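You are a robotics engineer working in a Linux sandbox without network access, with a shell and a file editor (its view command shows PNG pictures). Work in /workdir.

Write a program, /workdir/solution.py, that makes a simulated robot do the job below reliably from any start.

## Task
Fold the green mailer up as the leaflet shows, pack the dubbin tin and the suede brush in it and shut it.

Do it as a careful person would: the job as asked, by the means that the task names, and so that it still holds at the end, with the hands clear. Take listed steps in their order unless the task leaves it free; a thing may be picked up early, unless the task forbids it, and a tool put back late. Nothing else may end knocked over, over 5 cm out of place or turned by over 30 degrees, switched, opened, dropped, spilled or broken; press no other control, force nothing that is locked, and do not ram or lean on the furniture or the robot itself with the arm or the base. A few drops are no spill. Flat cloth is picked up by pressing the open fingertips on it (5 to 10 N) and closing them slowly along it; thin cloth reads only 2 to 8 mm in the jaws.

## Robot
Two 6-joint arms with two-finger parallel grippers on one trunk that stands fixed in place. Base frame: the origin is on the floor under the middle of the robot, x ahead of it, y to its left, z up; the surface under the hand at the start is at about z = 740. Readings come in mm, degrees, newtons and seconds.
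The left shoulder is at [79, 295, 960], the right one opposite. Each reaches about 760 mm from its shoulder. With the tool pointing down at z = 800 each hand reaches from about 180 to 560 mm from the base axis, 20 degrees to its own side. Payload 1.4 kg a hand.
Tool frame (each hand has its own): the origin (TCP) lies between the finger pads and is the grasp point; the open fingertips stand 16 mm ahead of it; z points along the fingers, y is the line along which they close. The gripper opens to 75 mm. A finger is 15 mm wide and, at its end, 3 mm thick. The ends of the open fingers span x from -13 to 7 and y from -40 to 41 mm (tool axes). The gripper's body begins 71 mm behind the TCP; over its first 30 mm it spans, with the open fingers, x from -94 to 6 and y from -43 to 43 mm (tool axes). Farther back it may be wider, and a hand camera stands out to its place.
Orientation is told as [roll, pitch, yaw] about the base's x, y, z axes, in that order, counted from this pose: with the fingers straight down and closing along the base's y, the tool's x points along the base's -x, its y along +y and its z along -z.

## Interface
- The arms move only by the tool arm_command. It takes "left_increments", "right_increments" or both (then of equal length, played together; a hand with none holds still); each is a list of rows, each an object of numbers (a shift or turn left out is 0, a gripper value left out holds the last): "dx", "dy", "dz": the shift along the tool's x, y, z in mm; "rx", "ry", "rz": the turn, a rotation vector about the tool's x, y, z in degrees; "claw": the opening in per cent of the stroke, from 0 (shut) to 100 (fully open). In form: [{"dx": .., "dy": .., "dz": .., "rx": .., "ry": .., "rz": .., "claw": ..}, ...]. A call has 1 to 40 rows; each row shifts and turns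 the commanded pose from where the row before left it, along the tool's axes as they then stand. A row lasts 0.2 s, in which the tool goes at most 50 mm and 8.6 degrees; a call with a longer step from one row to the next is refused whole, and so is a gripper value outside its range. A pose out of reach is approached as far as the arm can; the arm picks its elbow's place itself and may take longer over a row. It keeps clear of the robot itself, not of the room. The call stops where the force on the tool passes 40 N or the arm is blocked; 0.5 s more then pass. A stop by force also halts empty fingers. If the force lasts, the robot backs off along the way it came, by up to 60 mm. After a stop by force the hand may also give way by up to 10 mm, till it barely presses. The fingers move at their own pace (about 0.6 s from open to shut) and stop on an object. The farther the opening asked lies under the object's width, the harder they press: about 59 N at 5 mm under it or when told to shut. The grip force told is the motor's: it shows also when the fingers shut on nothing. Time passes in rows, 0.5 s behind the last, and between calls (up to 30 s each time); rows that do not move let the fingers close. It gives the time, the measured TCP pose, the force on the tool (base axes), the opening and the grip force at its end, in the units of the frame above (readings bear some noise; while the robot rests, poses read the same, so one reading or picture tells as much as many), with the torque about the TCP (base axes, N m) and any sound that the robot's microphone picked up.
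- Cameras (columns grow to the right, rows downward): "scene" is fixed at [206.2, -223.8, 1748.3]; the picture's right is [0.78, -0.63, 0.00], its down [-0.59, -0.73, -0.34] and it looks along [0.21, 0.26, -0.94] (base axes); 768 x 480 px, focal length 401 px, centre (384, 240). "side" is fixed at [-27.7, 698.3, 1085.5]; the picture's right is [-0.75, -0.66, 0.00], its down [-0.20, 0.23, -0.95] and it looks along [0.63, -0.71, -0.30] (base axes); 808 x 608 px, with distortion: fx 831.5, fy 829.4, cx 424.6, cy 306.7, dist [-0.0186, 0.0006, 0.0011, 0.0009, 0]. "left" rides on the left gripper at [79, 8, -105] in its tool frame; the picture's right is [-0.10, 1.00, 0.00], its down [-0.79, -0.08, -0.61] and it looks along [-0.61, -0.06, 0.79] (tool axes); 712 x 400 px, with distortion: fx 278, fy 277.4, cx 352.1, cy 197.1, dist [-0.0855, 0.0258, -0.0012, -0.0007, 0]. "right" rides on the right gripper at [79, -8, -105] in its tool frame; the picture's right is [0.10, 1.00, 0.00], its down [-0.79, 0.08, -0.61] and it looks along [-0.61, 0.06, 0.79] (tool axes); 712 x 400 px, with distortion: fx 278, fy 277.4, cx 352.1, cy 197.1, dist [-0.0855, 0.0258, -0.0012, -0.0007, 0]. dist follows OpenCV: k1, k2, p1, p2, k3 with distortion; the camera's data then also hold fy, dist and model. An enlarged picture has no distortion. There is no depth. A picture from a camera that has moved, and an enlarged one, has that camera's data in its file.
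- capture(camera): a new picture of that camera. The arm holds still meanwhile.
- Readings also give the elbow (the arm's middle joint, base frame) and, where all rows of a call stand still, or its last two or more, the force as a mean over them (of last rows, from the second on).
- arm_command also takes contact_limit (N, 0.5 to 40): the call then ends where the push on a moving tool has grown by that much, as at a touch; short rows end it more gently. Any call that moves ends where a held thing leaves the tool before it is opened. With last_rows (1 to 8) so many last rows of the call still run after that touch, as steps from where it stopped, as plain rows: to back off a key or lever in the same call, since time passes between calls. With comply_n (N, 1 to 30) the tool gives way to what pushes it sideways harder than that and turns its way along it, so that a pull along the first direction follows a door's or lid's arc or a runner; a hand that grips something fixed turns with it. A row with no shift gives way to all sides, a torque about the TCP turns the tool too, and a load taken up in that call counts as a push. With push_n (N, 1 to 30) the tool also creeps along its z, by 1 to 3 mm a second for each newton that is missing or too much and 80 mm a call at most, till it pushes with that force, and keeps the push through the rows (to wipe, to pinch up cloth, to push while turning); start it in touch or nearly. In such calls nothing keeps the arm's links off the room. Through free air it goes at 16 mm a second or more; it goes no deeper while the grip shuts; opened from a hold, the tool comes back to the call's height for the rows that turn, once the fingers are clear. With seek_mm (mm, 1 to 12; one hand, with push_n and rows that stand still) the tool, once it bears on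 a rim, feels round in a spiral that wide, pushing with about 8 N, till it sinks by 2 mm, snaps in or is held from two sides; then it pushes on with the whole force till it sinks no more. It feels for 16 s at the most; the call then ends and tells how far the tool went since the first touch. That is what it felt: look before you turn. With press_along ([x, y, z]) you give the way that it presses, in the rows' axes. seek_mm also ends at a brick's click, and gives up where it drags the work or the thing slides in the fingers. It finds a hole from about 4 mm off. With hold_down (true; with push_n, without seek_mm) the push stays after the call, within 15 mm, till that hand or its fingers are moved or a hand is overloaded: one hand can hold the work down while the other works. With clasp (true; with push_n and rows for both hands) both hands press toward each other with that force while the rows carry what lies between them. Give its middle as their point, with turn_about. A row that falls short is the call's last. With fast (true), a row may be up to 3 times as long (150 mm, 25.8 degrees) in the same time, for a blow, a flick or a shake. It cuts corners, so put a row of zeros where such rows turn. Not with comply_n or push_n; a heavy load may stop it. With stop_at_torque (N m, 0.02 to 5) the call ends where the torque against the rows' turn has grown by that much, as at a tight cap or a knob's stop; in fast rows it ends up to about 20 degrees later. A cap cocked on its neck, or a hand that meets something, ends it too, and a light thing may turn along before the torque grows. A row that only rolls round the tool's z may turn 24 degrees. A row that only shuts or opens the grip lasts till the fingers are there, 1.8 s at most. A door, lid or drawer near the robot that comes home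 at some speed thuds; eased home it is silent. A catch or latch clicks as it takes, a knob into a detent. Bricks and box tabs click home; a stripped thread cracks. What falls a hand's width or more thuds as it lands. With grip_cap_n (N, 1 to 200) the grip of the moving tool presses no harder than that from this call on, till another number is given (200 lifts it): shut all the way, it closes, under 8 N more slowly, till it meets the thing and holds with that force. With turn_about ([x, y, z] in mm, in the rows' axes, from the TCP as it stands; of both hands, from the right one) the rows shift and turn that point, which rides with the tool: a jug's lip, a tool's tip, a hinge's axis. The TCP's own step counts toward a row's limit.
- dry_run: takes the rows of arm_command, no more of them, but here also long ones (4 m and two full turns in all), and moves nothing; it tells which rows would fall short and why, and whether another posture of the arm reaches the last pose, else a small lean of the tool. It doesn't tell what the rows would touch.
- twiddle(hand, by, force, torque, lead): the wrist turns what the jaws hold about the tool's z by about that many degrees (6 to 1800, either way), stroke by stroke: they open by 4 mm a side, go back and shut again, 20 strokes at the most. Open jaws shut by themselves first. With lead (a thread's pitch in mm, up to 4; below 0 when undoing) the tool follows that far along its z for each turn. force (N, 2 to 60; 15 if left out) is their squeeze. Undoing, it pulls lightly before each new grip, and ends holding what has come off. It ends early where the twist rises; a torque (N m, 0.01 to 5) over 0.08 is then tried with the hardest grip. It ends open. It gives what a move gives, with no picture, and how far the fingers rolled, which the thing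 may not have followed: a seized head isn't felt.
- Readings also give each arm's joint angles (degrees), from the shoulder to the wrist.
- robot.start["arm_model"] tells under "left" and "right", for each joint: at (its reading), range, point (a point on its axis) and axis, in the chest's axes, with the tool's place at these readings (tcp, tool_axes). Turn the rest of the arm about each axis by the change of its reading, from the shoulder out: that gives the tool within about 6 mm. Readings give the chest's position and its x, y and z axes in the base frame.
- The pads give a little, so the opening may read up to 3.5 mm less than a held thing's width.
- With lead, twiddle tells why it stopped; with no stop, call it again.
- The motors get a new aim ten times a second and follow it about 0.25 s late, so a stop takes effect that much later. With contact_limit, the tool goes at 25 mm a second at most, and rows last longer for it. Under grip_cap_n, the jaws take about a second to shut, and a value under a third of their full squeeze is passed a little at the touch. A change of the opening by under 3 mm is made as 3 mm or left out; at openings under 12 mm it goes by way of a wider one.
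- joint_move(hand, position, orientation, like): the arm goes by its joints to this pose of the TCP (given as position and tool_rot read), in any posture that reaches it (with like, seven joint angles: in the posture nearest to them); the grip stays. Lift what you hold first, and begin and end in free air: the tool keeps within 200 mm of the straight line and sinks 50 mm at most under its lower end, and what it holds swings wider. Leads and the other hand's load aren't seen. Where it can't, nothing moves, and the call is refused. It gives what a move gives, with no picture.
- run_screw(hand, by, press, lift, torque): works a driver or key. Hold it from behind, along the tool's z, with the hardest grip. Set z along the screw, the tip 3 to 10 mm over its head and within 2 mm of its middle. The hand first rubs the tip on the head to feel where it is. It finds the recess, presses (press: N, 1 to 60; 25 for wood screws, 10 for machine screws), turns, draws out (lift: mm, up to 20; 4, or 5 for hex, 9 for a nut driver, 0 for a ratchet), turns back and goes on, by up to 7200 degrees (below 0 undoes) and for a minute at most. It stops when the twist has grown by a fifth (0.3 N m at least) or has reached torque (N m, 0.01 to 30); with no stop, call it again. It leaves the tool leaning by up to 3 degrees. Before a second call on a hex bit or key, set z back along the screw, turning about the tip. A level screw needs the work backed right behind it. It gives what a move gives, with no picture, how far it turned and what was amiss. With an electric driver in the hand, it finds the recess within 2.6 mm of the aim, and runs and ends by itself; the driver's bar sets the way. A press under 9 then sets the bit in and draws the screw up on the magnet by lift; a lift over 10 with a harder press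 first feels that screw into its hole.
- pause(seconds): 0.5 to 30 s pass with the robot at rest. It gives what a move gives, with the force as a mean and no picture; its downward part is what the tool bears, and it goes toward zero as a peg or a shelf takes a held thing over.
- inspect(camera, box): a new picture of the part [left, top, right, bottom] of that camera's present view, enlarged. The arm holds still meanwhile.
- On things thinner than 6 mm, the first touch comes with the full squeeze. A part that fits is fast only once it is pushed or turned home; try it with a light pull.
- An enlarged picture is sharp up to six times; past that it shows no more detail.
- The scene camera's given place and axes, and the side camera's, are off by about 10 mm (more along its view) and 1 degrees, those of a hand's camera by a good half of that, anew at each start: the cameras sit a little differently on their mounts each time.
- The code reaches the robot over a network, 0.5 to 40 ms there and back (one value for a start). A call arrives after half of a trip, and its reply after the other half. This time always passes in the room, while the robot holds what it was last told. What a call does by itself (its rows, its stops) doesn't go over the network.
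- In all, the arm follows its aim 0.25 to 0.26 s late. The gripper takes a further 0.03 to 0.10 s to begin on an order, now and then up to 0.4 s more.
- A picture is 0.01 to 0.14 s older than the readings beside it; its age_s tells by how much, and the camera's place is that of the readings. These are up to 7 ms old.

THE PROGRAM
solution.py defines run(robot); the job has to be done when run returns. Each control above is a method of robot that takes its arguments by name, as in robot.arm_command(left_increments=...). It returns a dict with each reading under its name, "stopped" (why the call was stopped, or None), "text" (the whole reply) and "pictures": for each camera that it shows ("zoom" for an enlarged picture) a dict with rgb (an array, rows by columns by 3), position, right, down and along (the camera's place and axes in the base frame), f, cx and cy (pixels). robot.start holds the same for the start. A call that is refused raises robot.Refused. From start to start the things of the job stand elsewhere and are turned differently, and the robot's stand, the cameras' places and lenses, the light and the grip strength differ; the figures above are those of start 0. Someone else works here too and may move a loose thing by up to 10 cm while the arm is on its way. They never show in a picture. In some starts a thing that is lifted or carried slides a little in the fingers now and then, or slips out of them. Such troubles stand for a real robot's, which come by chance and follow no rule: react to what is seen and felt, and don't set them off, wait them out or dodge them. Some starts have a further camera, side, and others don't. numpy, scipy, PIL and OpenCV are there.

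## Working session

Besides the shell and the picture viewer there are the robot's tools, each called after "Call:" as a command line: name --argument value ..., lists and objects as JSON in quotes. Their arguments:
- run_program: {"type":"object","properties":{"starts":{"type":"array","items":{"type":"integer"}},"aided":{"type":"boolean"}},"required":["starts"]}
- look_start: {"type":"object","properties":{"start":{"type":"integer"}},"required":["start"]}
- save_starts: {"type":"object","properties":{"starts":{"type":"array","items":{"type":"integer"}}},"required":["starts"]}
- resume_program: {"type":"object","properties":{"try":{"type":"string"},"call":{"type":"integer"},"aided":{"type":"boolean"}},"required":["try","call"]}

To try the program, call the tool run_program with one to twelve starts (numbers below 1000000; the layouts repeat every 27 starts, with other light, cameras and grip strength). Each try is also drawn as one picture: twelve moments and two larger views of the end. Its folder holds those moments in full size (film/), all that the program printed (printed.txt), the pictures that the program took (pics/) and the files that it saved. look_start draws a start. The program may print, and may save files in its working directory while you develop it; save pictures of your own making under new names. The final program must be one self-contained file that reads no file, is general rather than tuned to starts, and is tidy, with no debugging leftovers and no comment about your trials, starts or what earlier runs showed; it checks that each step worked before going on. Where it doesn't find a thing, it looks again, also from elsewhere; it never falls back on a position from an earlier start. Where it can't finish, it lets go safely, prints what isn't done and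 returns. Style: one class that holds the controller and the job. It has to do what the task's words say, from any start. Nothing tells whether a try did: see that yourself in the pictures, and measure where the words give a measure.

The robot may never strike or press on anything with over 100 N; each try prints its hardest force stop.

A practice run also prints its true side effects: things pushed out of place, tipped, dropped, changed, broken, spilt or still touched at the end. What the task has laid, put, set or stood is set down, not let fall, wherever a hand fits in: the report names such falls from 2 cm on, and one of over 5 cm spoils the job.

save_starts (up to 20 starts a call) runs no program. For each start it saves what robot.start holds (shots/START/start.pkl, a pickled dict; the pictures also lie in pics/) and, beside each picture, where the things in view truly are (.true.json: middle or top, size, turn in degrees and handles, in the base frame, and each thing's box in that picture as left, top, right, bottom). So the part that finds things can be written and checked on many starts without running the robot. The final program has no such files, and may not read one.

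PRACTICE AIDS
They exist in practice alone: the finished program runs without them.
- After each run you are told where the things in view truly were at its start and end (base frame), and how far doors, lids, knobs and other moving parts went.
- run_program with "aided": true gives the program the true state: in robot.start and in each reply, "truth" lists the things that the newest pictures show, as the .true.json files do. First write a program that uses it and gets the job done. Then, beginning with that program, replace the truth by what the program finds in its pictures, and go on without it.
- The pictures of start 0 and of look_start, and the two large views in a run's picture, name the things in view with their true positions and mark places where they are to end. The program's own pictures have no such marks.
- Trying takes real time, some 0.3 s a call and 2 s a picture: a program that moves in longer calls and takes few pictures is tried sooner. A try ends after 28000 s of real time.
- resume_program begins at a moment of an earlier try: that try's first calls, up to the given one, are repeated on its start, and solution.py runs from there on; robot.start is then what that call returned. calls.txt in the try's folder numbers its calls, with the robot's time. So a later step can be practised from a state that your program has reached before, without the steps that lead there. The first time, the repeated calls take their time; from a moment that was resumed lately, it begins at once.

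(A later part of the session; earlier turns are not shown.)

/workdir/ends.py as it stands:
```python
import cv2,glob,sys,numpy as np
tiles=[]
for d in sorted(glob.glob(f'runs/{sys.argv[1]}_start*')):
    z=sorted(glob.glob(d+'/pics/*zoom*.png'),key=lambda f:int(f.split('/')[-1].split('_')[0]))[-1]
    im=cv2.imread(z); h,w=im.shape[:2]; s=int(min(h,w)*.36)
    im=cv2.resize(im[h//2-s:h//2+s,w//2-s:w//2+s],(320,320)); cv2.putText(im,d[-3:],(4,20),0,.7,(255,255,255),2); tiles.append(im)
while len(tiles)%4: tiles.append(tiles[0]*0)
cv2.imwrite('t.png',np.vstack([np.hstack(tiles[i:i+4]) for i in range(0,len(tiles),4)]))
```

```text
truly, parts that move: green mailer right front ear turns from 90 (shut) to 0 (open) degrees: -0 at the start, -31.4 to 150.8 on the way, 89.5 at the end; green mailer front wall turns from 90 (shut) to 0 (open) degrees: 0 at the start, 0 to 147.4 on the way, 89.4 at the end; green mailer right outer wall turns from 90 (shut) to 0 (open) degrees: -0 at the start, -0 to 90.6 on the way, 89.5 at the end; green mailer right wall top turns from 90 (shut) to 0 (open) degrees: 0 at the start, 0 to 98.2 on the way, 81 at the end; green mailer right lid wing turns from 90 (shut) to 0 (open) degrees: 0 at the start, 0 to 172 on the way, 88.7 at the end; green mailer right inner wall turns from 90 (shut) to 0 (open) degrees: 0 at the start, 0 to 109.5 on the way, 98.1 at the end; green mailer right back ear turns from 90 (shut) to 0 (open) degrees: 0 at the start, -27.4 to 147.4 on the way, 89.5 at the end; green mailer lid turns from 90 (shut) to 0 (open) degrees: -0 at the start, -30.5 to 91.5 on the way, 91.5 at the end
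The mailer is folded, packed and shut.

start 181: the program ran to its end; ended at 1515 s after 870 calls; force stops 0; side effects: none; picture: runs/116_start181/film.png
truly, at the start (base frame, mm): green mailer middle [471.0, -83.0, 741.0], turned -62.0 degrees; dubbin tin middle [547.0, 172.0, 750.0], turned 180.0 degrees; green mailer inside top [474.0, -81.0, 743.0], turned -62.0 degrees; suede brush middle [557.0, -362.0, 752.0], turned 46.0 degrees; scrap tray middle [410.0, -565.0, 752.0], turned -90.0 degrees; green mailer right front ear middle [453.0, -214.0, 741.0], turned to -0.0 degrees (shut 90.0, open 0.0); green mailer left inner wall middle [393.0, 66.0, 741.0], turned to 0.0 degrees (shut 90.0, open 0.0)
truly, at the end (base frame, mm): green mailer middle [444.0, 12.0, 741.0], turned 2.0 degrees; dubbin tin middle [414.0, 25.0, 753.0], turned -73.0 degrees; green mailer inside top [444.0, 16.0, 743.0], turned 2.0 degrees; suede brush middle [477.0, 17.0, 755.0], turned 91.0 degrees; scrap tray middle [410.0, -565.0, 752.0], turned -90.0 degrees; boot stud middle [458.0, -700.0, 870.0], turned -90.0 degrees; worn stud middle [502.0, -700.0, 866.0], turned -90.0 degrees; green mailer back wall middle [442.0, 65.0, 766.0], turned to 91.1 degrees (shut 90.0, open 0.0); green mailer left back ear middle [358.0, 38.0, 764.0], turned to 89.5 degrees (shut 90.0, open 0.0); green mailer left front ear middle [360.0, -22.0, 765.0], turned to 89.4 degrees (shut 90.0, open 0.0); green mailer front wall middle [446.0, -42.0, 766.0], turned to 89.4 degrees (shut 90.0, open 0.0); green mailer tuck flap middle [446.0, -39.0, 765.0], turned to 88.0 degrees (shut 90.0, open 0.0); green mailer left wall top middle [359.0, 8.0, 791.0], turned to 82.7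 degrees (shut 90.0, open 0.0); green mailer left lid wing middle [371.0, 9.0, 771.0], turned to 101.9 degrees (shut 90.0, open 0.0); green mailer left outer wall middle [356.0, 8.0, 766.0], turned to 89.5 degrees (shut 90.0, open 0.0); green mailer left inner wall middle [363.0, 8.0, 767.0], turned to 96.4 degrees (shut 90.0, open 0.0)
truly, parts that move: green mailer right front ear turns from 90 (shut) to 0 (open) degrees: -0 at the start, -28.3 to 158.6 on the way, 89.5 at the end; green mailer left inner wall turns from 90 (shut) to 0 (open) degrees: 0 at the start, 0 to 105.9 on the way, 96.4 at the end; green mailer right inner wall turns from 90 (shut) to 0 (open) degrees: 0 at the start, 0 to 110.4 on the way, 98.3 at the end; green mailer front wall turns from 90 (shut) to 0 (open) degrees: 0 at the start, 0 to 146.8 on the way, 89.4 at the end; green mailer right wall top turns from 90 (shut) to 0 (open) degrees: 0 at the start, 0 to 98.2 on the way, 80.8 at the end; green mailer right outer wall turns from 90 (shut) to 0 (open) degrees: -0 at the start, -0 to 90.7 on the way, 89.5 at the end; green mailer left front ear turns from 90 (shut) to 0 (open) degrees: -0 at the start, -28.3 to 153.8 on the way, 89.4 at the end; green mailer right back ear turns from 90 (shut) to 0 (open) degrees: 0 at the start, -27.9 to 136.1 on the way, 89.5 at the end
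The mailer is folded, packed and shut.

start 182: the program ran to its end; ended at 1538 s after 886 calls; force stops 2, the hardest at 40 N; side effects: none; picture: runs/116_start182/film.png
truly, at the start (base frame, mm): green mailer middle [483.0, 78.0, 741.0], turned -71.0 degrees; dubbin tin middle [496.0, 295.0, 750.0], turned -64.0 degrees; green mailer inside top [487.0, 80.0, 743.0], turned -71.0 degrees; suede brush middle [718.0, -239.0, 752.0], turned -62.0 degrees; scrap tray middle [510.0, -465.0, 752.0], turned -90.0 degrees; boot stud middle [558.0, -600.0, 870.0], turned -90.0 degrees; worn stud middle [602.0, -600.0, 866.0], turned -90.0 degrees; green mailer left inner wall middle [429.0, 237.0, 741.0], turned to 0.0 degrees (shut 90.0, open 0.0); green mailer left wall top middle [438.0, 212.0, 741.0], turned to 0.0 degrees (shut 90.0, open 0.0)
truly, at the end (base frame, mm): green mailer middle [428.0, -1.0, 741.0], turned 7.0 degrees; dubbin tin middle [396.0, 1.0, 753.0], turned 31.0 degrees; green mailer inside top [427.0, 3.0, 743.0], turned 7.0 degrees; suede brush middle [460.0, 3.0, 755.0], turned 93.0 degrees; scrap tray middle [510.0, -465.0, 752.0], turned -90.0 degrees; boot stud middle [558.0, -600.0, 870.0], turned -90.0 degrees; worn stud middle [602.0, -600.0, 866.0], turned -90.0 degrees; green mailer left front ear middle [347.0, -42.0, 765.0], turned to 89.5 degrees (shut 90.0, open 0.0); green mailer front wall middle [435.0, -54.0, 766.0], turned to 89.4 degrees (shut 90.0, open 0.0); green mailer back wall middle [421.0, 52.0, 766.0], turned to 91.1 degrees (shut 90.0, open 0.0); green mailer tuck flap middle [434.0, -51.0, 765.0], turned to 87.9 degrees (shut 90.0, open 0.0); green mailer left wall top middle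 [343.0, -12.0, 791.0], turned to 81.6 degrees (shut 90.0, open 0.0); green mailer left back ear middle [339.0, 18.0, 764.0], turned to 89.5 degrees (shut 90.0, open 0.0); green mailer left outer wall middle [340.0, -12.0, 766.0], turned to 89.5 degrees (shut 90.0, open 0.0); green mailer left inner wall middle [347.0, -12.0, 767.0], turned to 97.5 degrees (shut 90.0, open 0.0); green mailer left lid wing middle [355.0, -10.0, 771.0], turned to 102.3 degrees (shut 90.0, open 0.0)
truly, parts that move: green mailer left inner wall turns from 90 (shut) to 0 (open) degrees: 0 at the start, 0 to 107.5 on the way, 97.5 at the end; green mailer left wall top turns from 90 (shut) to 0 (open) degrees: 0 at the start, 0 to 99.1 on the way, 81.6 at the end; green mailer right front ear turns from 90 (shut) to 0 (open) degrees: -0 at the start, -27.9 to 158.1 on the way, 89.5 at the end; green mailer left front ear turns from 90 (shut) to 0 (open) degrees: -0 at the start, -27.9 to 154.5 on the way, 89.5 at the end; green mailer left outer wall turns from 90 (shut) to 0 (open) degrees: -0 at the start, -0 to 90.6 on the way, 89.5 at the end; green mailer left back ear turns from 90 (shut) to 0 (open) degrees: 0 at the start, -47.3 to 153.9 on the way, 89.5 at the end; green mailer left lid wing turns from 90 (shut) to 0 (open) degrees: 0 at the start, 0 to 172 on the way, 102.3 at the end; green mailer front wall turns from 90 (shut) to 0 (open) degrees: 0 at the start, 0 to 146.5 on the way, 89.4 at the end
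pack the tin: the tin is not where it was
The mailer is folded, packed and shut.

start 186: the program ran to its end; ended at 1541 s after 892 calls; force stops 0; side effects: none; picture: runs/116_start186/film.png
truly, at the start (base frame, mm): green mailer middle [382.0, -162.0, 741.0], turned -75.0 degrees; dubbin tin middle [288.0, 195.0, 750.0], turned -170.0 degrees; green mailer inside top [386.0, -161.0, 743.0], turned -75.0 degrees; suede brush middle [364.0, -394.0, 752.0], turned -99.0 degrees; green mailer right front ear middle [337.0, -287.0, 741.0], turned to -0.0 degrees (shut 90.0, open 0.0); green mailer left inner wall middle [338.0, 0.0, 741.0], turned to 0.0 degrees (shut 90.0, open 0.0); green mailer left wall top middle [345.0, -27.0, 741.0], turned to 0.0 degrees (shut 90.0, open 0.0); green mailer left front ear middle [280.0, -78.0, 741.0], turned to -0.0 degrees (shut 90.0, open 0.0); green mailer left outer wall middle [353.0, -53.0, 741.0], turned to -0.0 degrees (shut 90.0, open 0.0); green mailer right outer wall middle [412.0, -272.0, 741.0], turned to -0.0 degrees (shut 90.0, open 0.0); green mailer right wall top middle [419.0, -298.0, 741.0], turned to 0.0 degrees (shut 90.0, open 0.0); green mailer front wall middle [307.0, -183.0, 741.0], turned to 0.0 degrees (shut 90.0, open 0.0); green mailer right inner wall middle [426.0, -325.0, 741.0], turned to 0.0 degrees (shut 90.0, open 0.0); green mailer left back ear middle [428.0, -38.0, 741.0], turned to 0.0 degrees (shut 90.0, open 0.0); green mailer right back ear middle [485.0, -247.0, 741.0], turned to 0.0 degrees (shut 90.0, open 0.0); green mailer back wall middle [458.0, -142.0, 741.0], turned to -0.0 degrees (shut 90.0, open 0.0)
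truly, at the end (base frame, mm): green mailer middle [431.0, -15.0, 741.0], turned -1.0 degrees; dubbin tin middle [401.0, -7.0, 753.0], turned -12.0 degrees; green mailer inside top [431.0, -11.0, 743.0], turned -1.0 degrees; suede brush middle [461.0, -13.0, 755.0], turned 88.0 degrees; scrap tray middle [360.0, -565.0, 752.0], turned -90.0 degrees; boot stud middle [408.0, -700.0, 870.0], turned -90.0 degrees; worn stud middle [452.0, -700.0, 866.0], turned -90.0 degrees; green mailer front wall middle [431.0, -69.0, 766.0], turned to 89.4 degrees (shut 90.0, open 0.0); green mailer tuck flap middle [431.0, -66.0, 765.0], turned to 88.0 degrees (shut 90.0, open 0.0); green mailer left front ear middle [346.0, -45.0, 765.0], turned to 89.5 degrees (shut 90.0, open 0.0); green mailer left wall top middle [346.0, -14.0, 791.0], turned to 80.1 degrees (shut 90.0, open 0.0); green mailer back wall middle [432.0, 38.0, 766.0], turned to 91.1 degrees (shut 90.0, open 0.0); green mailer left back ear middle [347.0, 16.0, 764.0], turned to 89.5 degrees (shut 90.0, open 0.0); green mailer left lid wing middle [358.0, -14.0, 771.0], turned to 102.1 degrees (shut 90.0, open 0.0); green mailer left inner wall middle [350.0, -14.0, 768.0], turned to 98.9 degrees (shut 90.0, open 0.0); green mailer left outer wall middle [343.0, -14.0, 766.0], turned to 89.5 degrees (shut 90.0, open 0.0)
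truly, parts that move: green mailer right front ear turns from 90 (shut) to 0 (open) degrees: -0 at the start, -27.9 to 157.8 on the way, 89.5 at the end; green mailer left inner wall turns from 90 (shut) to 0 (open) degrees: 0 at the start, 0 to 111 on the way, 98.9 at the end; green mailer left wall top turns from 90 (shut) to 0 (open) degrees: 0 at the start, 0 to 98.7 on the way, 80.1 at the end; green mailer left front ear turns from 90 (shut) to 0 (open) degrees: -0 at the start, -27.9 to 158.5 on the way, 89.5 at the end; green mailer left outer wall turns from 90 (shut) to 0 (open) degrees: -0 at the start, -0 to 90.6 on the way, 89.5 at the end; green mailer right outer wall turns from 90 (shut) to 0 (open) degrees: -0 at the start, -0 to 90.6 on the way, 89.5 at the end; green mailer right wall top turns from 90 (shut) to 0 (open) degrees: 0 at the start, 0 to 92.2 on the way, 80.7 at the end; green mailer front wall turns from 90 (shut) to 0 (open) degrees: 0 at the start, 0 to 146.4 on the way, 89.4 at the end
The mailer is folded, packed and shut.
```

```bash
cd /workdir && python3 ends.py 116 && python3 -c "
import cv2; cv2.imwrite('t.png',cv2.resize(cv2.imread('t.png'),None,fx=.75,fy=.75,interpolation=cv2.INTER_AREA))"; sed -n '700,702p' runs/116_start172/calls.txt | cut -c1-220; for r in 115_start167 116_start172 116_start176 116_start182; do echo == $r; grep -i 'held\|left the\|slip\|thud\|40 N\|blocked' runs/$r/calls.txt | cut -c1-200 | head -5; done
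```

```text
700 1231.3 s arm_command
701 1232.3 s pause
702 1232.3 s capture
== 115_start167
== 116_start172
== 116_start176
== 116_start182
```

View /workdir/t.png

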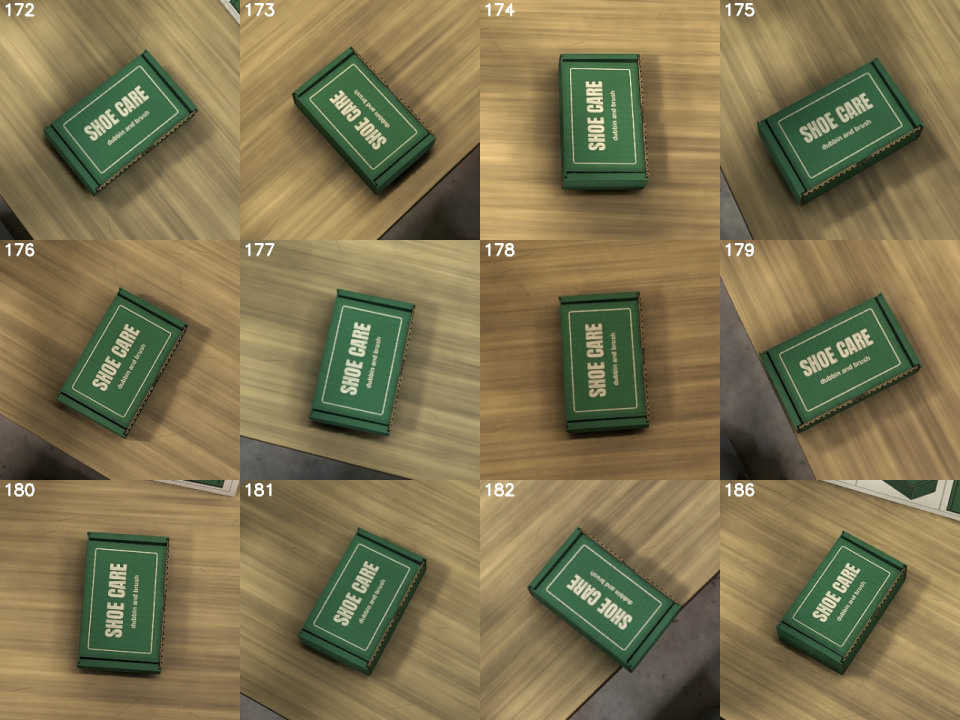

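```bash
cd /workdir && python3 - <<'E'
import glob,cv2,numpy as np
rows=[]
for r in ('115_start167','116_start172','116_start176'):
    C=[l.split() for l in open(f'runs/{r}/calls.txt') if l[0].isdigit()]
    hits=[i for i in range(1,len(C)) if C[i][3]=='pause' and 0.9<float(C[i][1])-float(C[i-1][1])<1.15 and C[i+1][3]=='arm_command' and float(C[i][1])>900]
    print(r,[(C[i-1][0],C[i-1][1]) for i in hits], [(c[0],c[1],c[3][:4]) for c in C[hits[0]-5:hits[0]+3]] if hits else '')
E
```

```text
115_start167 [] 
116_start172 [] 
116_start176 [] 
```

Call:
run_program --starts '[183,184,185]' --aided false

```text
start 183: the program ran to its end; ended at 1522 s after 869 calls; force stops 0; side effects: none; picture: runs/117_start183/film.png
truly, at the start (base frame, mm): green mailer middle [450.0, -53.0, 741.0], turned -130.0 degrees; dubbin tin middle [385.0, 248.0, 750.0], turned 51.0 degrees; green mailer inside top [453.0, -56.0, 743.0], turned -130.0 degrees; suede brush middle [494.0, -333.0, 752.0], turned -58.0 degrees; boot stud middle [508.0, -600.0, 870.0], turned -90.0 degrees; green mailer front wall middle [390.0, -3.0, 741.0], turned to 0.0 degrees (shut 90.0, open 0.0); green mailer left front ear middle [460.0, 79.0, 741.0], turned to -0.0 degrees (shut 90.0, open 0.0); worn stud middle [552.0, -600.0, 866.0], turned -90.0 degrees; green mailer right front ear middle [322.0, -87.0, 741.0], turned to -0.0 degrees (shut 90.0, open 0.0); scrap tray middle [460.0, -465.0, 752.0], turned -90.0 degrees; green mailer left outer wall middle [522.0, 34.0, 741.0], turned to -0.0 degrees (shut 90.0, open 0.0); green mailer left wall top middle [540.0, 55.0, 741.0], turned to 0.0 degrees (shut 90.0, open 0.0); green mailer right outer wall middle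 [378.0, -140.0, 741.0], turned to -0.0 degrees (shut 90.0, open 0.0); green mailer left inner wall middle [558.0, 76.0, 741.0], turned to 0.0 degrees (shut 90.0, open 0.0); green mailer right wall top middle [360.0, -161.0, 741.0], turned to 0.0 degrees (shut 90.0, open 0.0); green mailer back wall middle [510.0, -103.0, 741.0], turned to -0.0 degrees (shut 90.0, open 0.0)
truly, at the end (base frame, mm): green mailer middle [438.0, -8.0, 741.0], turned 4.0 degrees; dubbin tin middle [404.0, 4.0, 753.0], turned 169.0 degrees; green mailer inside top [438.0, -4.0, 743.0], turned 4.0 degrees; suede brush middle [468.0, -4.0, 755.0], turned 90.0 degrees; scrap tray middle [460.0, -465.0, 752.0], turned -90.0 degrees; boot stud middle [508.0, -600.0, 870.0], turned -90.0 degrees; worn stud middle [552.0, -600.0, 866.0], turned -90.0 degrees; green mailer left front ear middle [355.0, -44.0, 765.0], turned to 89.5 degrees (shut 90.0, open 0.0); green mailer front wall middle [442.0, -61.0, 766.0], turned to 89.5 degrees (shut 90.0, open 0.0); green mailer tuck flap middle [442.0, -58.0, 765.0], turned to 87.9 degrees (shut 90.0, open 0.0); green mailer back wall middle [435.0, 45.0, 766.0], turned to 91.1 degrees (shut 90.0, open 0.0); green mailer left wall top middle [353.0, -14.0, 791.0], turned to 82.2 degrees (shut 90.0, open 0.0); green mailer left back ear middle [351.0, 16.0, 764.0], turned to 89.5 degrees (shut 90.0, open 0.0); green mailer left outer wall middle [350.0, -14.0, 766.0], turned to 89.5 degrees (shut 90.0, open 0.0); green mailer left lid wing middle [365.0, -13.0, 771.0], turned to 102.2 degrees (shut 90.0, open 0.0); green mailer left inner wall middle [357.0, -13.0, 767.0], turned to 96.9 degrees (shut 90.0, open 0.0)
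truly, parts that move: green mailer front wall turns from 90 (shut) to 0 (open) degrees: 0 at the start, 0 to 145.9 on the way, 89.5 at the end; green mailer left front ear turns from 90 (shut) to 0 (open) degrees: -0 at the start, -27.6 to 157.9 on the way, 89.5 at the end; green mailer right front ear turns from 90 (shut) to 0 (open) degrees: -0 at the start, -27.6 to 155.3 on the way, 89.5 at the end; green mailer left outer wall turns from 90 (shut) to 0 (open) degrees: -0 at the start, -0 to 90.6 on the way, 89.5 at the end; green mailer left wall top turns from 90 (shut) to 0 (open) degrees: 0 at the start, 0 to 99.3 on the way, 82.2 at the end; green mailer right outer wall turns from 90 (shut) to 0 (open) degrees: -0 at the start, -0 to 90.6 on the way, 89.5 at the end; green mailer left inner wall turns from 90 (shut) to 0 (open) degrees: 0 at the start, 0 to 106.8 on the way, 96.9 at the end; green mailer right wall top turns from 90 (shut) to 0 (open) degrees: 0 at the start, 0 to 90.7 on the way, 80.7 at the end
The mailer is folded, packed and shut.

start 184: the program ran to its end; ended at 1494 s after 864 calls; force stops 1, the hardest at 40 N; side effects: none; picture: runs/117_start184/film.png
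truly, at the start (base frame, mm): green mailer middle [520.0, -183.0, 741.0], turned 61.0 degrees; dubbin tin middle [460.0, 161.0, 750.0], turned -26.0 degrees; green mailer inside top [516.0, -181.0, 743.0], turned 61.0 degrees; suede brush middle [380.0, -391.0, 752.0], turned -115.0 degrees; green mailer left lid wing middle [338.0, -189.0, 741.0], turned to 0.0 degrees (shut 90.0, open 0.0); green mailer tuck flap middle [321.0, -72.0, 741.0], turned to -0.0 degrees (shut 90.0, open 0.0); green mailer left back ear middle [400.0, -240.0, 741.0], turned to 0.0 degrees (shut 90.0, open 0.0); green mailer left inner wall middle [438.0, -330.0, 741.0], turned to 0.0 degrees (shut 90.0, open 0.0); green mailer right lid wing middle [430.0, -24.0, 741.0], turned to 0.0 degrees (shut 90.0, open 0.0); green mailer left wall top middle [451.0, -306.0, 741.0], turned to 0.0 degrees (shut 90.0, open 0.0); green mailer lid middle [385.0, -107.0, 741.0], turned to -0.0 degrees (shut 90.0, open 0.0); green mailer left outer wall middle [465.0, -281.0, 741.0], turned to -0.0 degrees (shut 90.0, open 0.0); green mailer back wall middle [451.0, -145.0, 741.0], turned to -0.0 degrees (shut 90.0, open 0.0); green mailer right back ear middle [505.0, -51.0, 741.0], turned to 0.0 degrees (shut 90.0, open 0.0); green mailer left front ear middle [534.0, -314.0, 741.0], turned to -0.0 degrees (shut 90.0, open 0.0); green mailer front wall middle [588.0, -220.0, 741.0], turned to 0.0 degrees (shut 90.0, open 0.0)
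truly, at the end (base frame, mm): green mailer middle [448.0, 2.0, 741.0], turned 3.0 degrees; dubbin tin middle [421.0, 20.0, 753.0], turned 83.0 degrees; green mailer inside top [447.0, 6.0, 743.0], turned 3.0 degrees; suede brush middle [477.0, 7.0, 755.0], turned -89.0 degrees; scrap tray middle [410.0, -565.0, 752.0], turned -90.0 degrees; boot stud middle [458.0, -700.0, 870.0], turned -90.0 degrees; worn stud middle [502.0, -700.0, 866.0], turned -90.0 degrees; green mailer back wall middle [445.0, 55.0, 766.0], turned to 91.1 degrees (shut 90.0, open 0.0); green mailer left front ear middle [364.0, -33.0, 765.0], turned to 89.5 degrees (shut 90.0, open 0.0); green mailer left back ear middle [361.0, 28.0, 764.0], turned to 89.5 degrees (shut 90.0, open 0.0); green mailer front wall middle [451.0, -51.0, 766.0], turned to 89.4 degrees (shut 90.0, open 0.0); green mailer tuck flap middle [451.0, -48.0, 765.0], turned to 87.9 degrees (shut 90.0, open 0.0); green mailer left wall top middle [363.0, -2.0, 791.0], turned to 80.0 degrees (shut 90.0, open 0.0); green mailer left outer wall middle [359.0, -3.0, 766.0], turned to 89.5 degrees (shut 90.0, open 0.0); green mailer left inner wall middle [366.0, -2.0, 768.0], turned to 99.0 degrees (shut 90.0, open 0.0); green mailer left lid wing middle [374.0, -2.0, 771.0], turned to 102.1 degrees (shut 90.0, open 0.0)
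truly, parts that move: green mailer left lid wing turns from 90 (shut) to 0 (open) degrees: 0 at the start, 0 to 172 on the way, 102.1 at the end; green mailer tuck flap turns from 90 (shut) to 0 (open) degrees: -0 at the start, -16.5 to 118.5 on the way, 87.9 at the end; green mailer left back ear turns from 90 (shut) to 0 (open) degrees: 0 at the start, -33.2 to 143.6 on the way, 89.5 at the end; green mailer left inner wall turns from 90 (shut) to 0 (open) degrees: 0 at the start, 0 to 109.6 on the way, 99 at the end; green mailer right lid wing turns from 90 (shut) to 0 (open) degrees: 0 at the start, -1.7 to 172 on the way, 88.7 at the end; green mailer left wall top turns from 90 (shut) to 0 (open) degrees: 0 at the start, 0 to 99.4 on the way, 80 at the end; green mailer lid turns from 90 (shut) to 0 (open) degrees: -0 at the start, -30.9 to 91.5 on the way, 91.5 at the end; green mailer left outer wall turns from 90 (shut) to 0 (open) degrees: -0 at the start, -0 to 90.5 on the way, 89.5 at the end
set the brush aside: the fingertip does not meet the surface where it should
turn the blank by up to 90 degrees: the right hand fell short
The mailer is folded, packed and shut.

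start 185: the program ran to its end; ended at 1541 s after 908 calls; force stops 0; side effects: none; picture: runs/117_start185/film.png
truly, at the start (base frame, mm): green mailer middle [437.0, 53.0, 741.0], turned -113.0 degrees; dubbin tin middle [413.0, 266.0, 750.0], turned 80.0 degrees; green mailer inside top [441.0, 51.0, 743.0], turned -113.0 degrees; suede brush middle [481.0, -257.0, 752.0], turned -98.0 degrees; green mailer left front ear middle [409.0, 182.0, 741.0], turned to -0.0 degrees (shut 90.0, open 0.0); boot stud middle [458.0, -550.0, 870.0], turned -90.0 degrees; green mailer front wall middle [366.0, 83.0, 741.0], turned to 0.0 degrees (shut 90.0, open 0.0); green mailer left outer wall middle [481.0, 157.0, 741.0], turned to -0.0 degrees (shut 90.0, open 0.0); scrap tray middle [410.0, -415.0, 752.0], turned -90.0 degrees; green mailer left wall top middle [492.0, 183.0, 741.0], turned to 0.0 degrees (shut 90.0, open 0.0); green mailer left inner wall middle [503.0, 208.0, 741.0], turned to 0.0 degrees (shut 90.0, open 0.0); worn stud middle [502.0, -550.0, 866.0], turned -90.0 degrees; green mailer right front ear middle [325.0, -17.0, 741.0], turned to -0.0 degrees (shut 90.0, open 0.0); green mailer left back ear middle [550.0, 123.0, 741.0], turned to 0.0 degrees (shut 90.0, open 0.0); green mailer back wall middle [509.0, 23.0, 741.0], turned to -0.0 degrees (shut 90.0, open 0.0); green mailer right outer wall middle [393.0, -51.0, 741.0], turned to -0.0 degrees (shut 90.0, open 0.0)
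truly, at the end (base frame, mm): green mailer middle [432.0, -1.0, 741.0], turned 5.0 degrees; dubbin tin middle [400.0, 7.0, 753.0], turned 142.0 degrees; green mailer inside top [431.0, 3.0, 743.0], turned 5.0 degrees; suede brush middle [462.0, 4.0, 760.0], turned 93.0 degrees; boot stud middle [458.0, -550.0, 870.0], turned -90.0 degrees; scrap tray middle [410.0, -415.0, 752.0], turned -90.0 degrees; worn stud middle [502.0, -550.0, 866.0], turned -90.0 degrees; green mailer back wall middle [427.0, 51.0, 766.0], turned to 91.1 degrees (shut 90.0, open 0.0); green mailer left front ear middle [350.0, -40.0, 765.0], turned to 89.5 degrees (shut 90.0, open 0.0); green mailer front wall middle [437.0, -55.0, 766.0], turned to 89.4 degrees (shut 90.0, open 0.0); green mailer tuck flap middle [437.0, -52.0, 765.0], turned to 87.9 degrees (shut 90.0, open 0.0); green mailer left back ear middle [344.0, 20.0, 764.0], turned to 89.5 degrees (shut 90.0, open 0.0); green mailer left wall top middle [347.0, -9.0, 791.0], turned to 82.0 degrees (shut 90.0, open 0.0); green mailer left outer wall middle [344.0, -10.0, 766.0], turned to 89.5 degrees (shut 90.0, open 0.0); green mailer left inner wall middle [351.0, -9.0, 767.0], turned to 97.1 degrees (shut 90.0, open 0.0); green mailer left lid wing middle [359.0, -8.0, 771.0], turned to 102.4 degrees (shut 90.0, open 0.0)
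truly, parts that move: green mailer left front ear turns from 90 (shut) to 0 (open) degrees: -0 at the start, -27.9 to 159.1 on the way, 89.5 at the end; green mailer front wall turns from 90 (shut) to 0 (open) degrees: 0 at the start, 0 to 146.6 on the way, 89.4 at the end; green mailer left outer wall turns from 90 (shut) to 0 (open) degrees: -0 at the start, -0 to 90.6 on the way, 89.5 at the end; green mailer left wall top turns from 90 (shut) to 0 (open) degrees: 0 at the start, 0 to 99.3 on the way, 82 at the end; green mailer left inner wall turns from 90 (shut) to 0 (open) degrees: 0 at the start, 0 to 106.5 on the way, 97.1 at the end; green mailer right front ear turns from 90 (shut) to 0 (open) degrees: -0 at the start, -27.9 to 151.6 on the way, 89.5 at the end; green mailer left back ear turns from 90 (shut) to 0 (open) degrees: 0 at the start, -39.8 to 145.6 on the way, 89.5 at the end; green mailer back wall turns from 90 (shut) to 0 (open) degrees: -0 at the start, -0.6 to 149.4 on the way, 91.1 at the end
set the brush aside: the right hand was stopped
pack the tin: the left hand was stopped
The mailer is folded, packed and shut.
```

```bash
cd /workdir && python3 ends.py 117 && python3 - <<'E'
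import glob,cv2,numpy as np
ends=cv2.resize(cv2.imread('t.png'),(960,240)); rows=[ends]
for r in ('115_start167','116_start172','116_start176','117_start185'):
    C=[l.split() for l in open(f'runs/{r}/calls.txt') if l[0].isdigit()]
    P=sorted(glob.glob(f'runs/{r}/pics/*.png'),key=lambda f:int(f.split('/')[-1].split('_')[0]))
    d=[(i,round(float(C[i][1])-float(C[i-1][1]),1)) for i in range(1,len(C)) if C[i][3]=='pause']
    hits=[i for i,t in d if 1.3<t<2.0]
    print(r,sorted({t for _,t in d})[:9],[(C[i][0],C[i][1]) for i in hits][:12])
E
```

```text
115_start167 [1.0, 1.1, 2.5, 3.5, 4.4, 4.5, 5.5, 6.5, 8.5] []
116_start172 [1.0, 1.1, 1.5, 2.5, 2.6, 3.5, 4.5, 5.5, 6.5] [('584', '1052.3')]
116_start176 [1.0, 1.1, 1.5, 2.5, 3.5, 4.5, 5.5, 6.5, 8.5] [('605', '1102.0')]
117_start185 [1.0, 1.1, 1.5, 2.5, 3.6, 4.5, 5.5, 5.6, 6.5] [('67', '86.0'), ('663', '1159.5')]
```

```bash
cd /workdir && python3 - <<'E'
import glob,cv2,numpy as np
rows=[cv2.resize(cv2.imread('t.png'),(960,240))]
num=lambda f:int(f.split('/')[-1].split('_')[0])
for r,call in (('116_start172',584),('116_start176',605),('117_start185',67),('117_start185',663)):
    C=[l.split() for l in open(f'runs/{r}/calls.txt') if l[0].isdigit()]
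    P=sorted(glob.glob(f'runs/{r}/pics/*.png'),key=num); P=[p for p in P if num(p)>0]
    shots=[int(c[0]) for c in C if c[3] in('capture','inspect')]
    k=sum(s<call for s in shots); print(r,len(P),len(shots),[p.split('/')[-1] for p in P[k-1:k+3]])
    t=[cv2.resize(cv2.imread(p),(240,150),interpolation=cv2.INTER_AREA) for p in P[k-1:k+3]]
    cv2.putText(t[0],f'{r[-3:]} {call}',(3,16),0,.5,(255,255,255),2); rows.append(np.hstack(t))
cv2.imwrite('t.png',np.vstack(rows))
E
```

```text
116_start172 99 99 ['634_left.png', '646_zoom.png', '647_zoom.png', '651_left.png']
116_start176 109 109 ['658_right.png', '667_zoom.png', '668_zoom.png', '673_right.png']
117_start185 119 119 ['073_right.png', '086_zoom.png', '087_zoom.png', '088_scene.png']
117_start185 119 119 ['716_left.png', '725_zoom.png', '726_zoom.png', '730_left.png']
```

View /workdir/t.png

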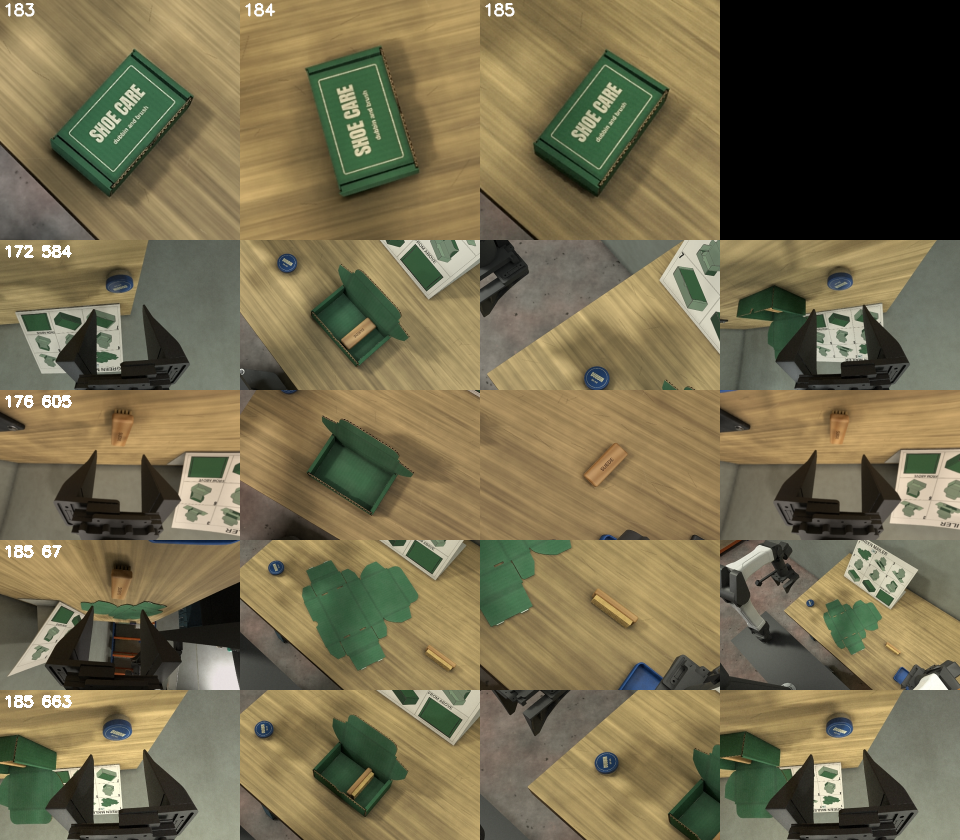

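```bash
cd /workdir && cmp solution.py runs/117_start185/solution.py && cmp solution.py runs/115_start160/solution.py && echo same; grep -c '^class ' solution.py; grep -n 'open(\|pickle\|truth\|imwrite\|RESUME\|print(' solution.py | cut -c1-140; grep -n '#' solution.py | grep -v -- '-----' | cut -c1-130; python3 - <<'E'
import ast,re
s=open('solution.py').read(); t=ast.parse(s)
names=[n.name for n in ast.walk(t) if isinstance(n,ast.FunctionDef)]+[x.id for n in t.body if isinstance(n,ast.Assign) for g in n.targets for x in ast.walk(g) if isinstance(x,ast.Name)]
print('unused:',[n for n in names if len(re.findall(r'\b'+n+r'\b',s))<2 and n!='__init__'])
E
cat runs/11[567]_start*/printed.txt | grep -v '^The mailer' | sed 's/.*: //' | sort | uniq -c
```

```text
same
1
1850:            print(f"{self.goal}: {trouble}")
1875:            print("The mailer is folded, packed and shut.")
1877:            print(f"Not done: could not {self.goal} ({trouble}); the steps after that are left undone.")
124:# The estimated state: the mailer's x, y and yaw, the angle of each crease, the errors of the
125:# arms' joint readings, and the errors (a turn and a shift) of the scene's (0) and the hands' cameras.
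132:# Outline seen from above, and the heights between which the thing shows its colour.
145:# The views tried in turn to find the mailer: camera, margin round it, and how far to search in place and in turn.
147:# The creases that swing far-reaching panels, and the pairs whose angles are hard to tell apart.
151:# A finger's cross-sections (z from the tip, span in x, thickness), the palm, and the peaks of the open fingers.
155:# The arm's links from the shoulder out, and from the last joints' crossing to the fingertips (tool axes).
160:# The angles between which each kind of crease can come to rest.
164:# For sliding the flat blank: its centre of friction and the friction's mean radius, and
165:# spots on its right half where a fingertip can turn it, each with the way to push.
169:# For taking a thing: how far the hand leans, and its way down to where it looks at the thing.
unused: []
      3 the brush is not where it was
      1 the fingertip does not meet the surface where it should
      1 the left hand fell short
      3 the left hand was stopped
      3 the right hand fell short
      2 the right hand was stopped
      5 the tin is not where it was
```

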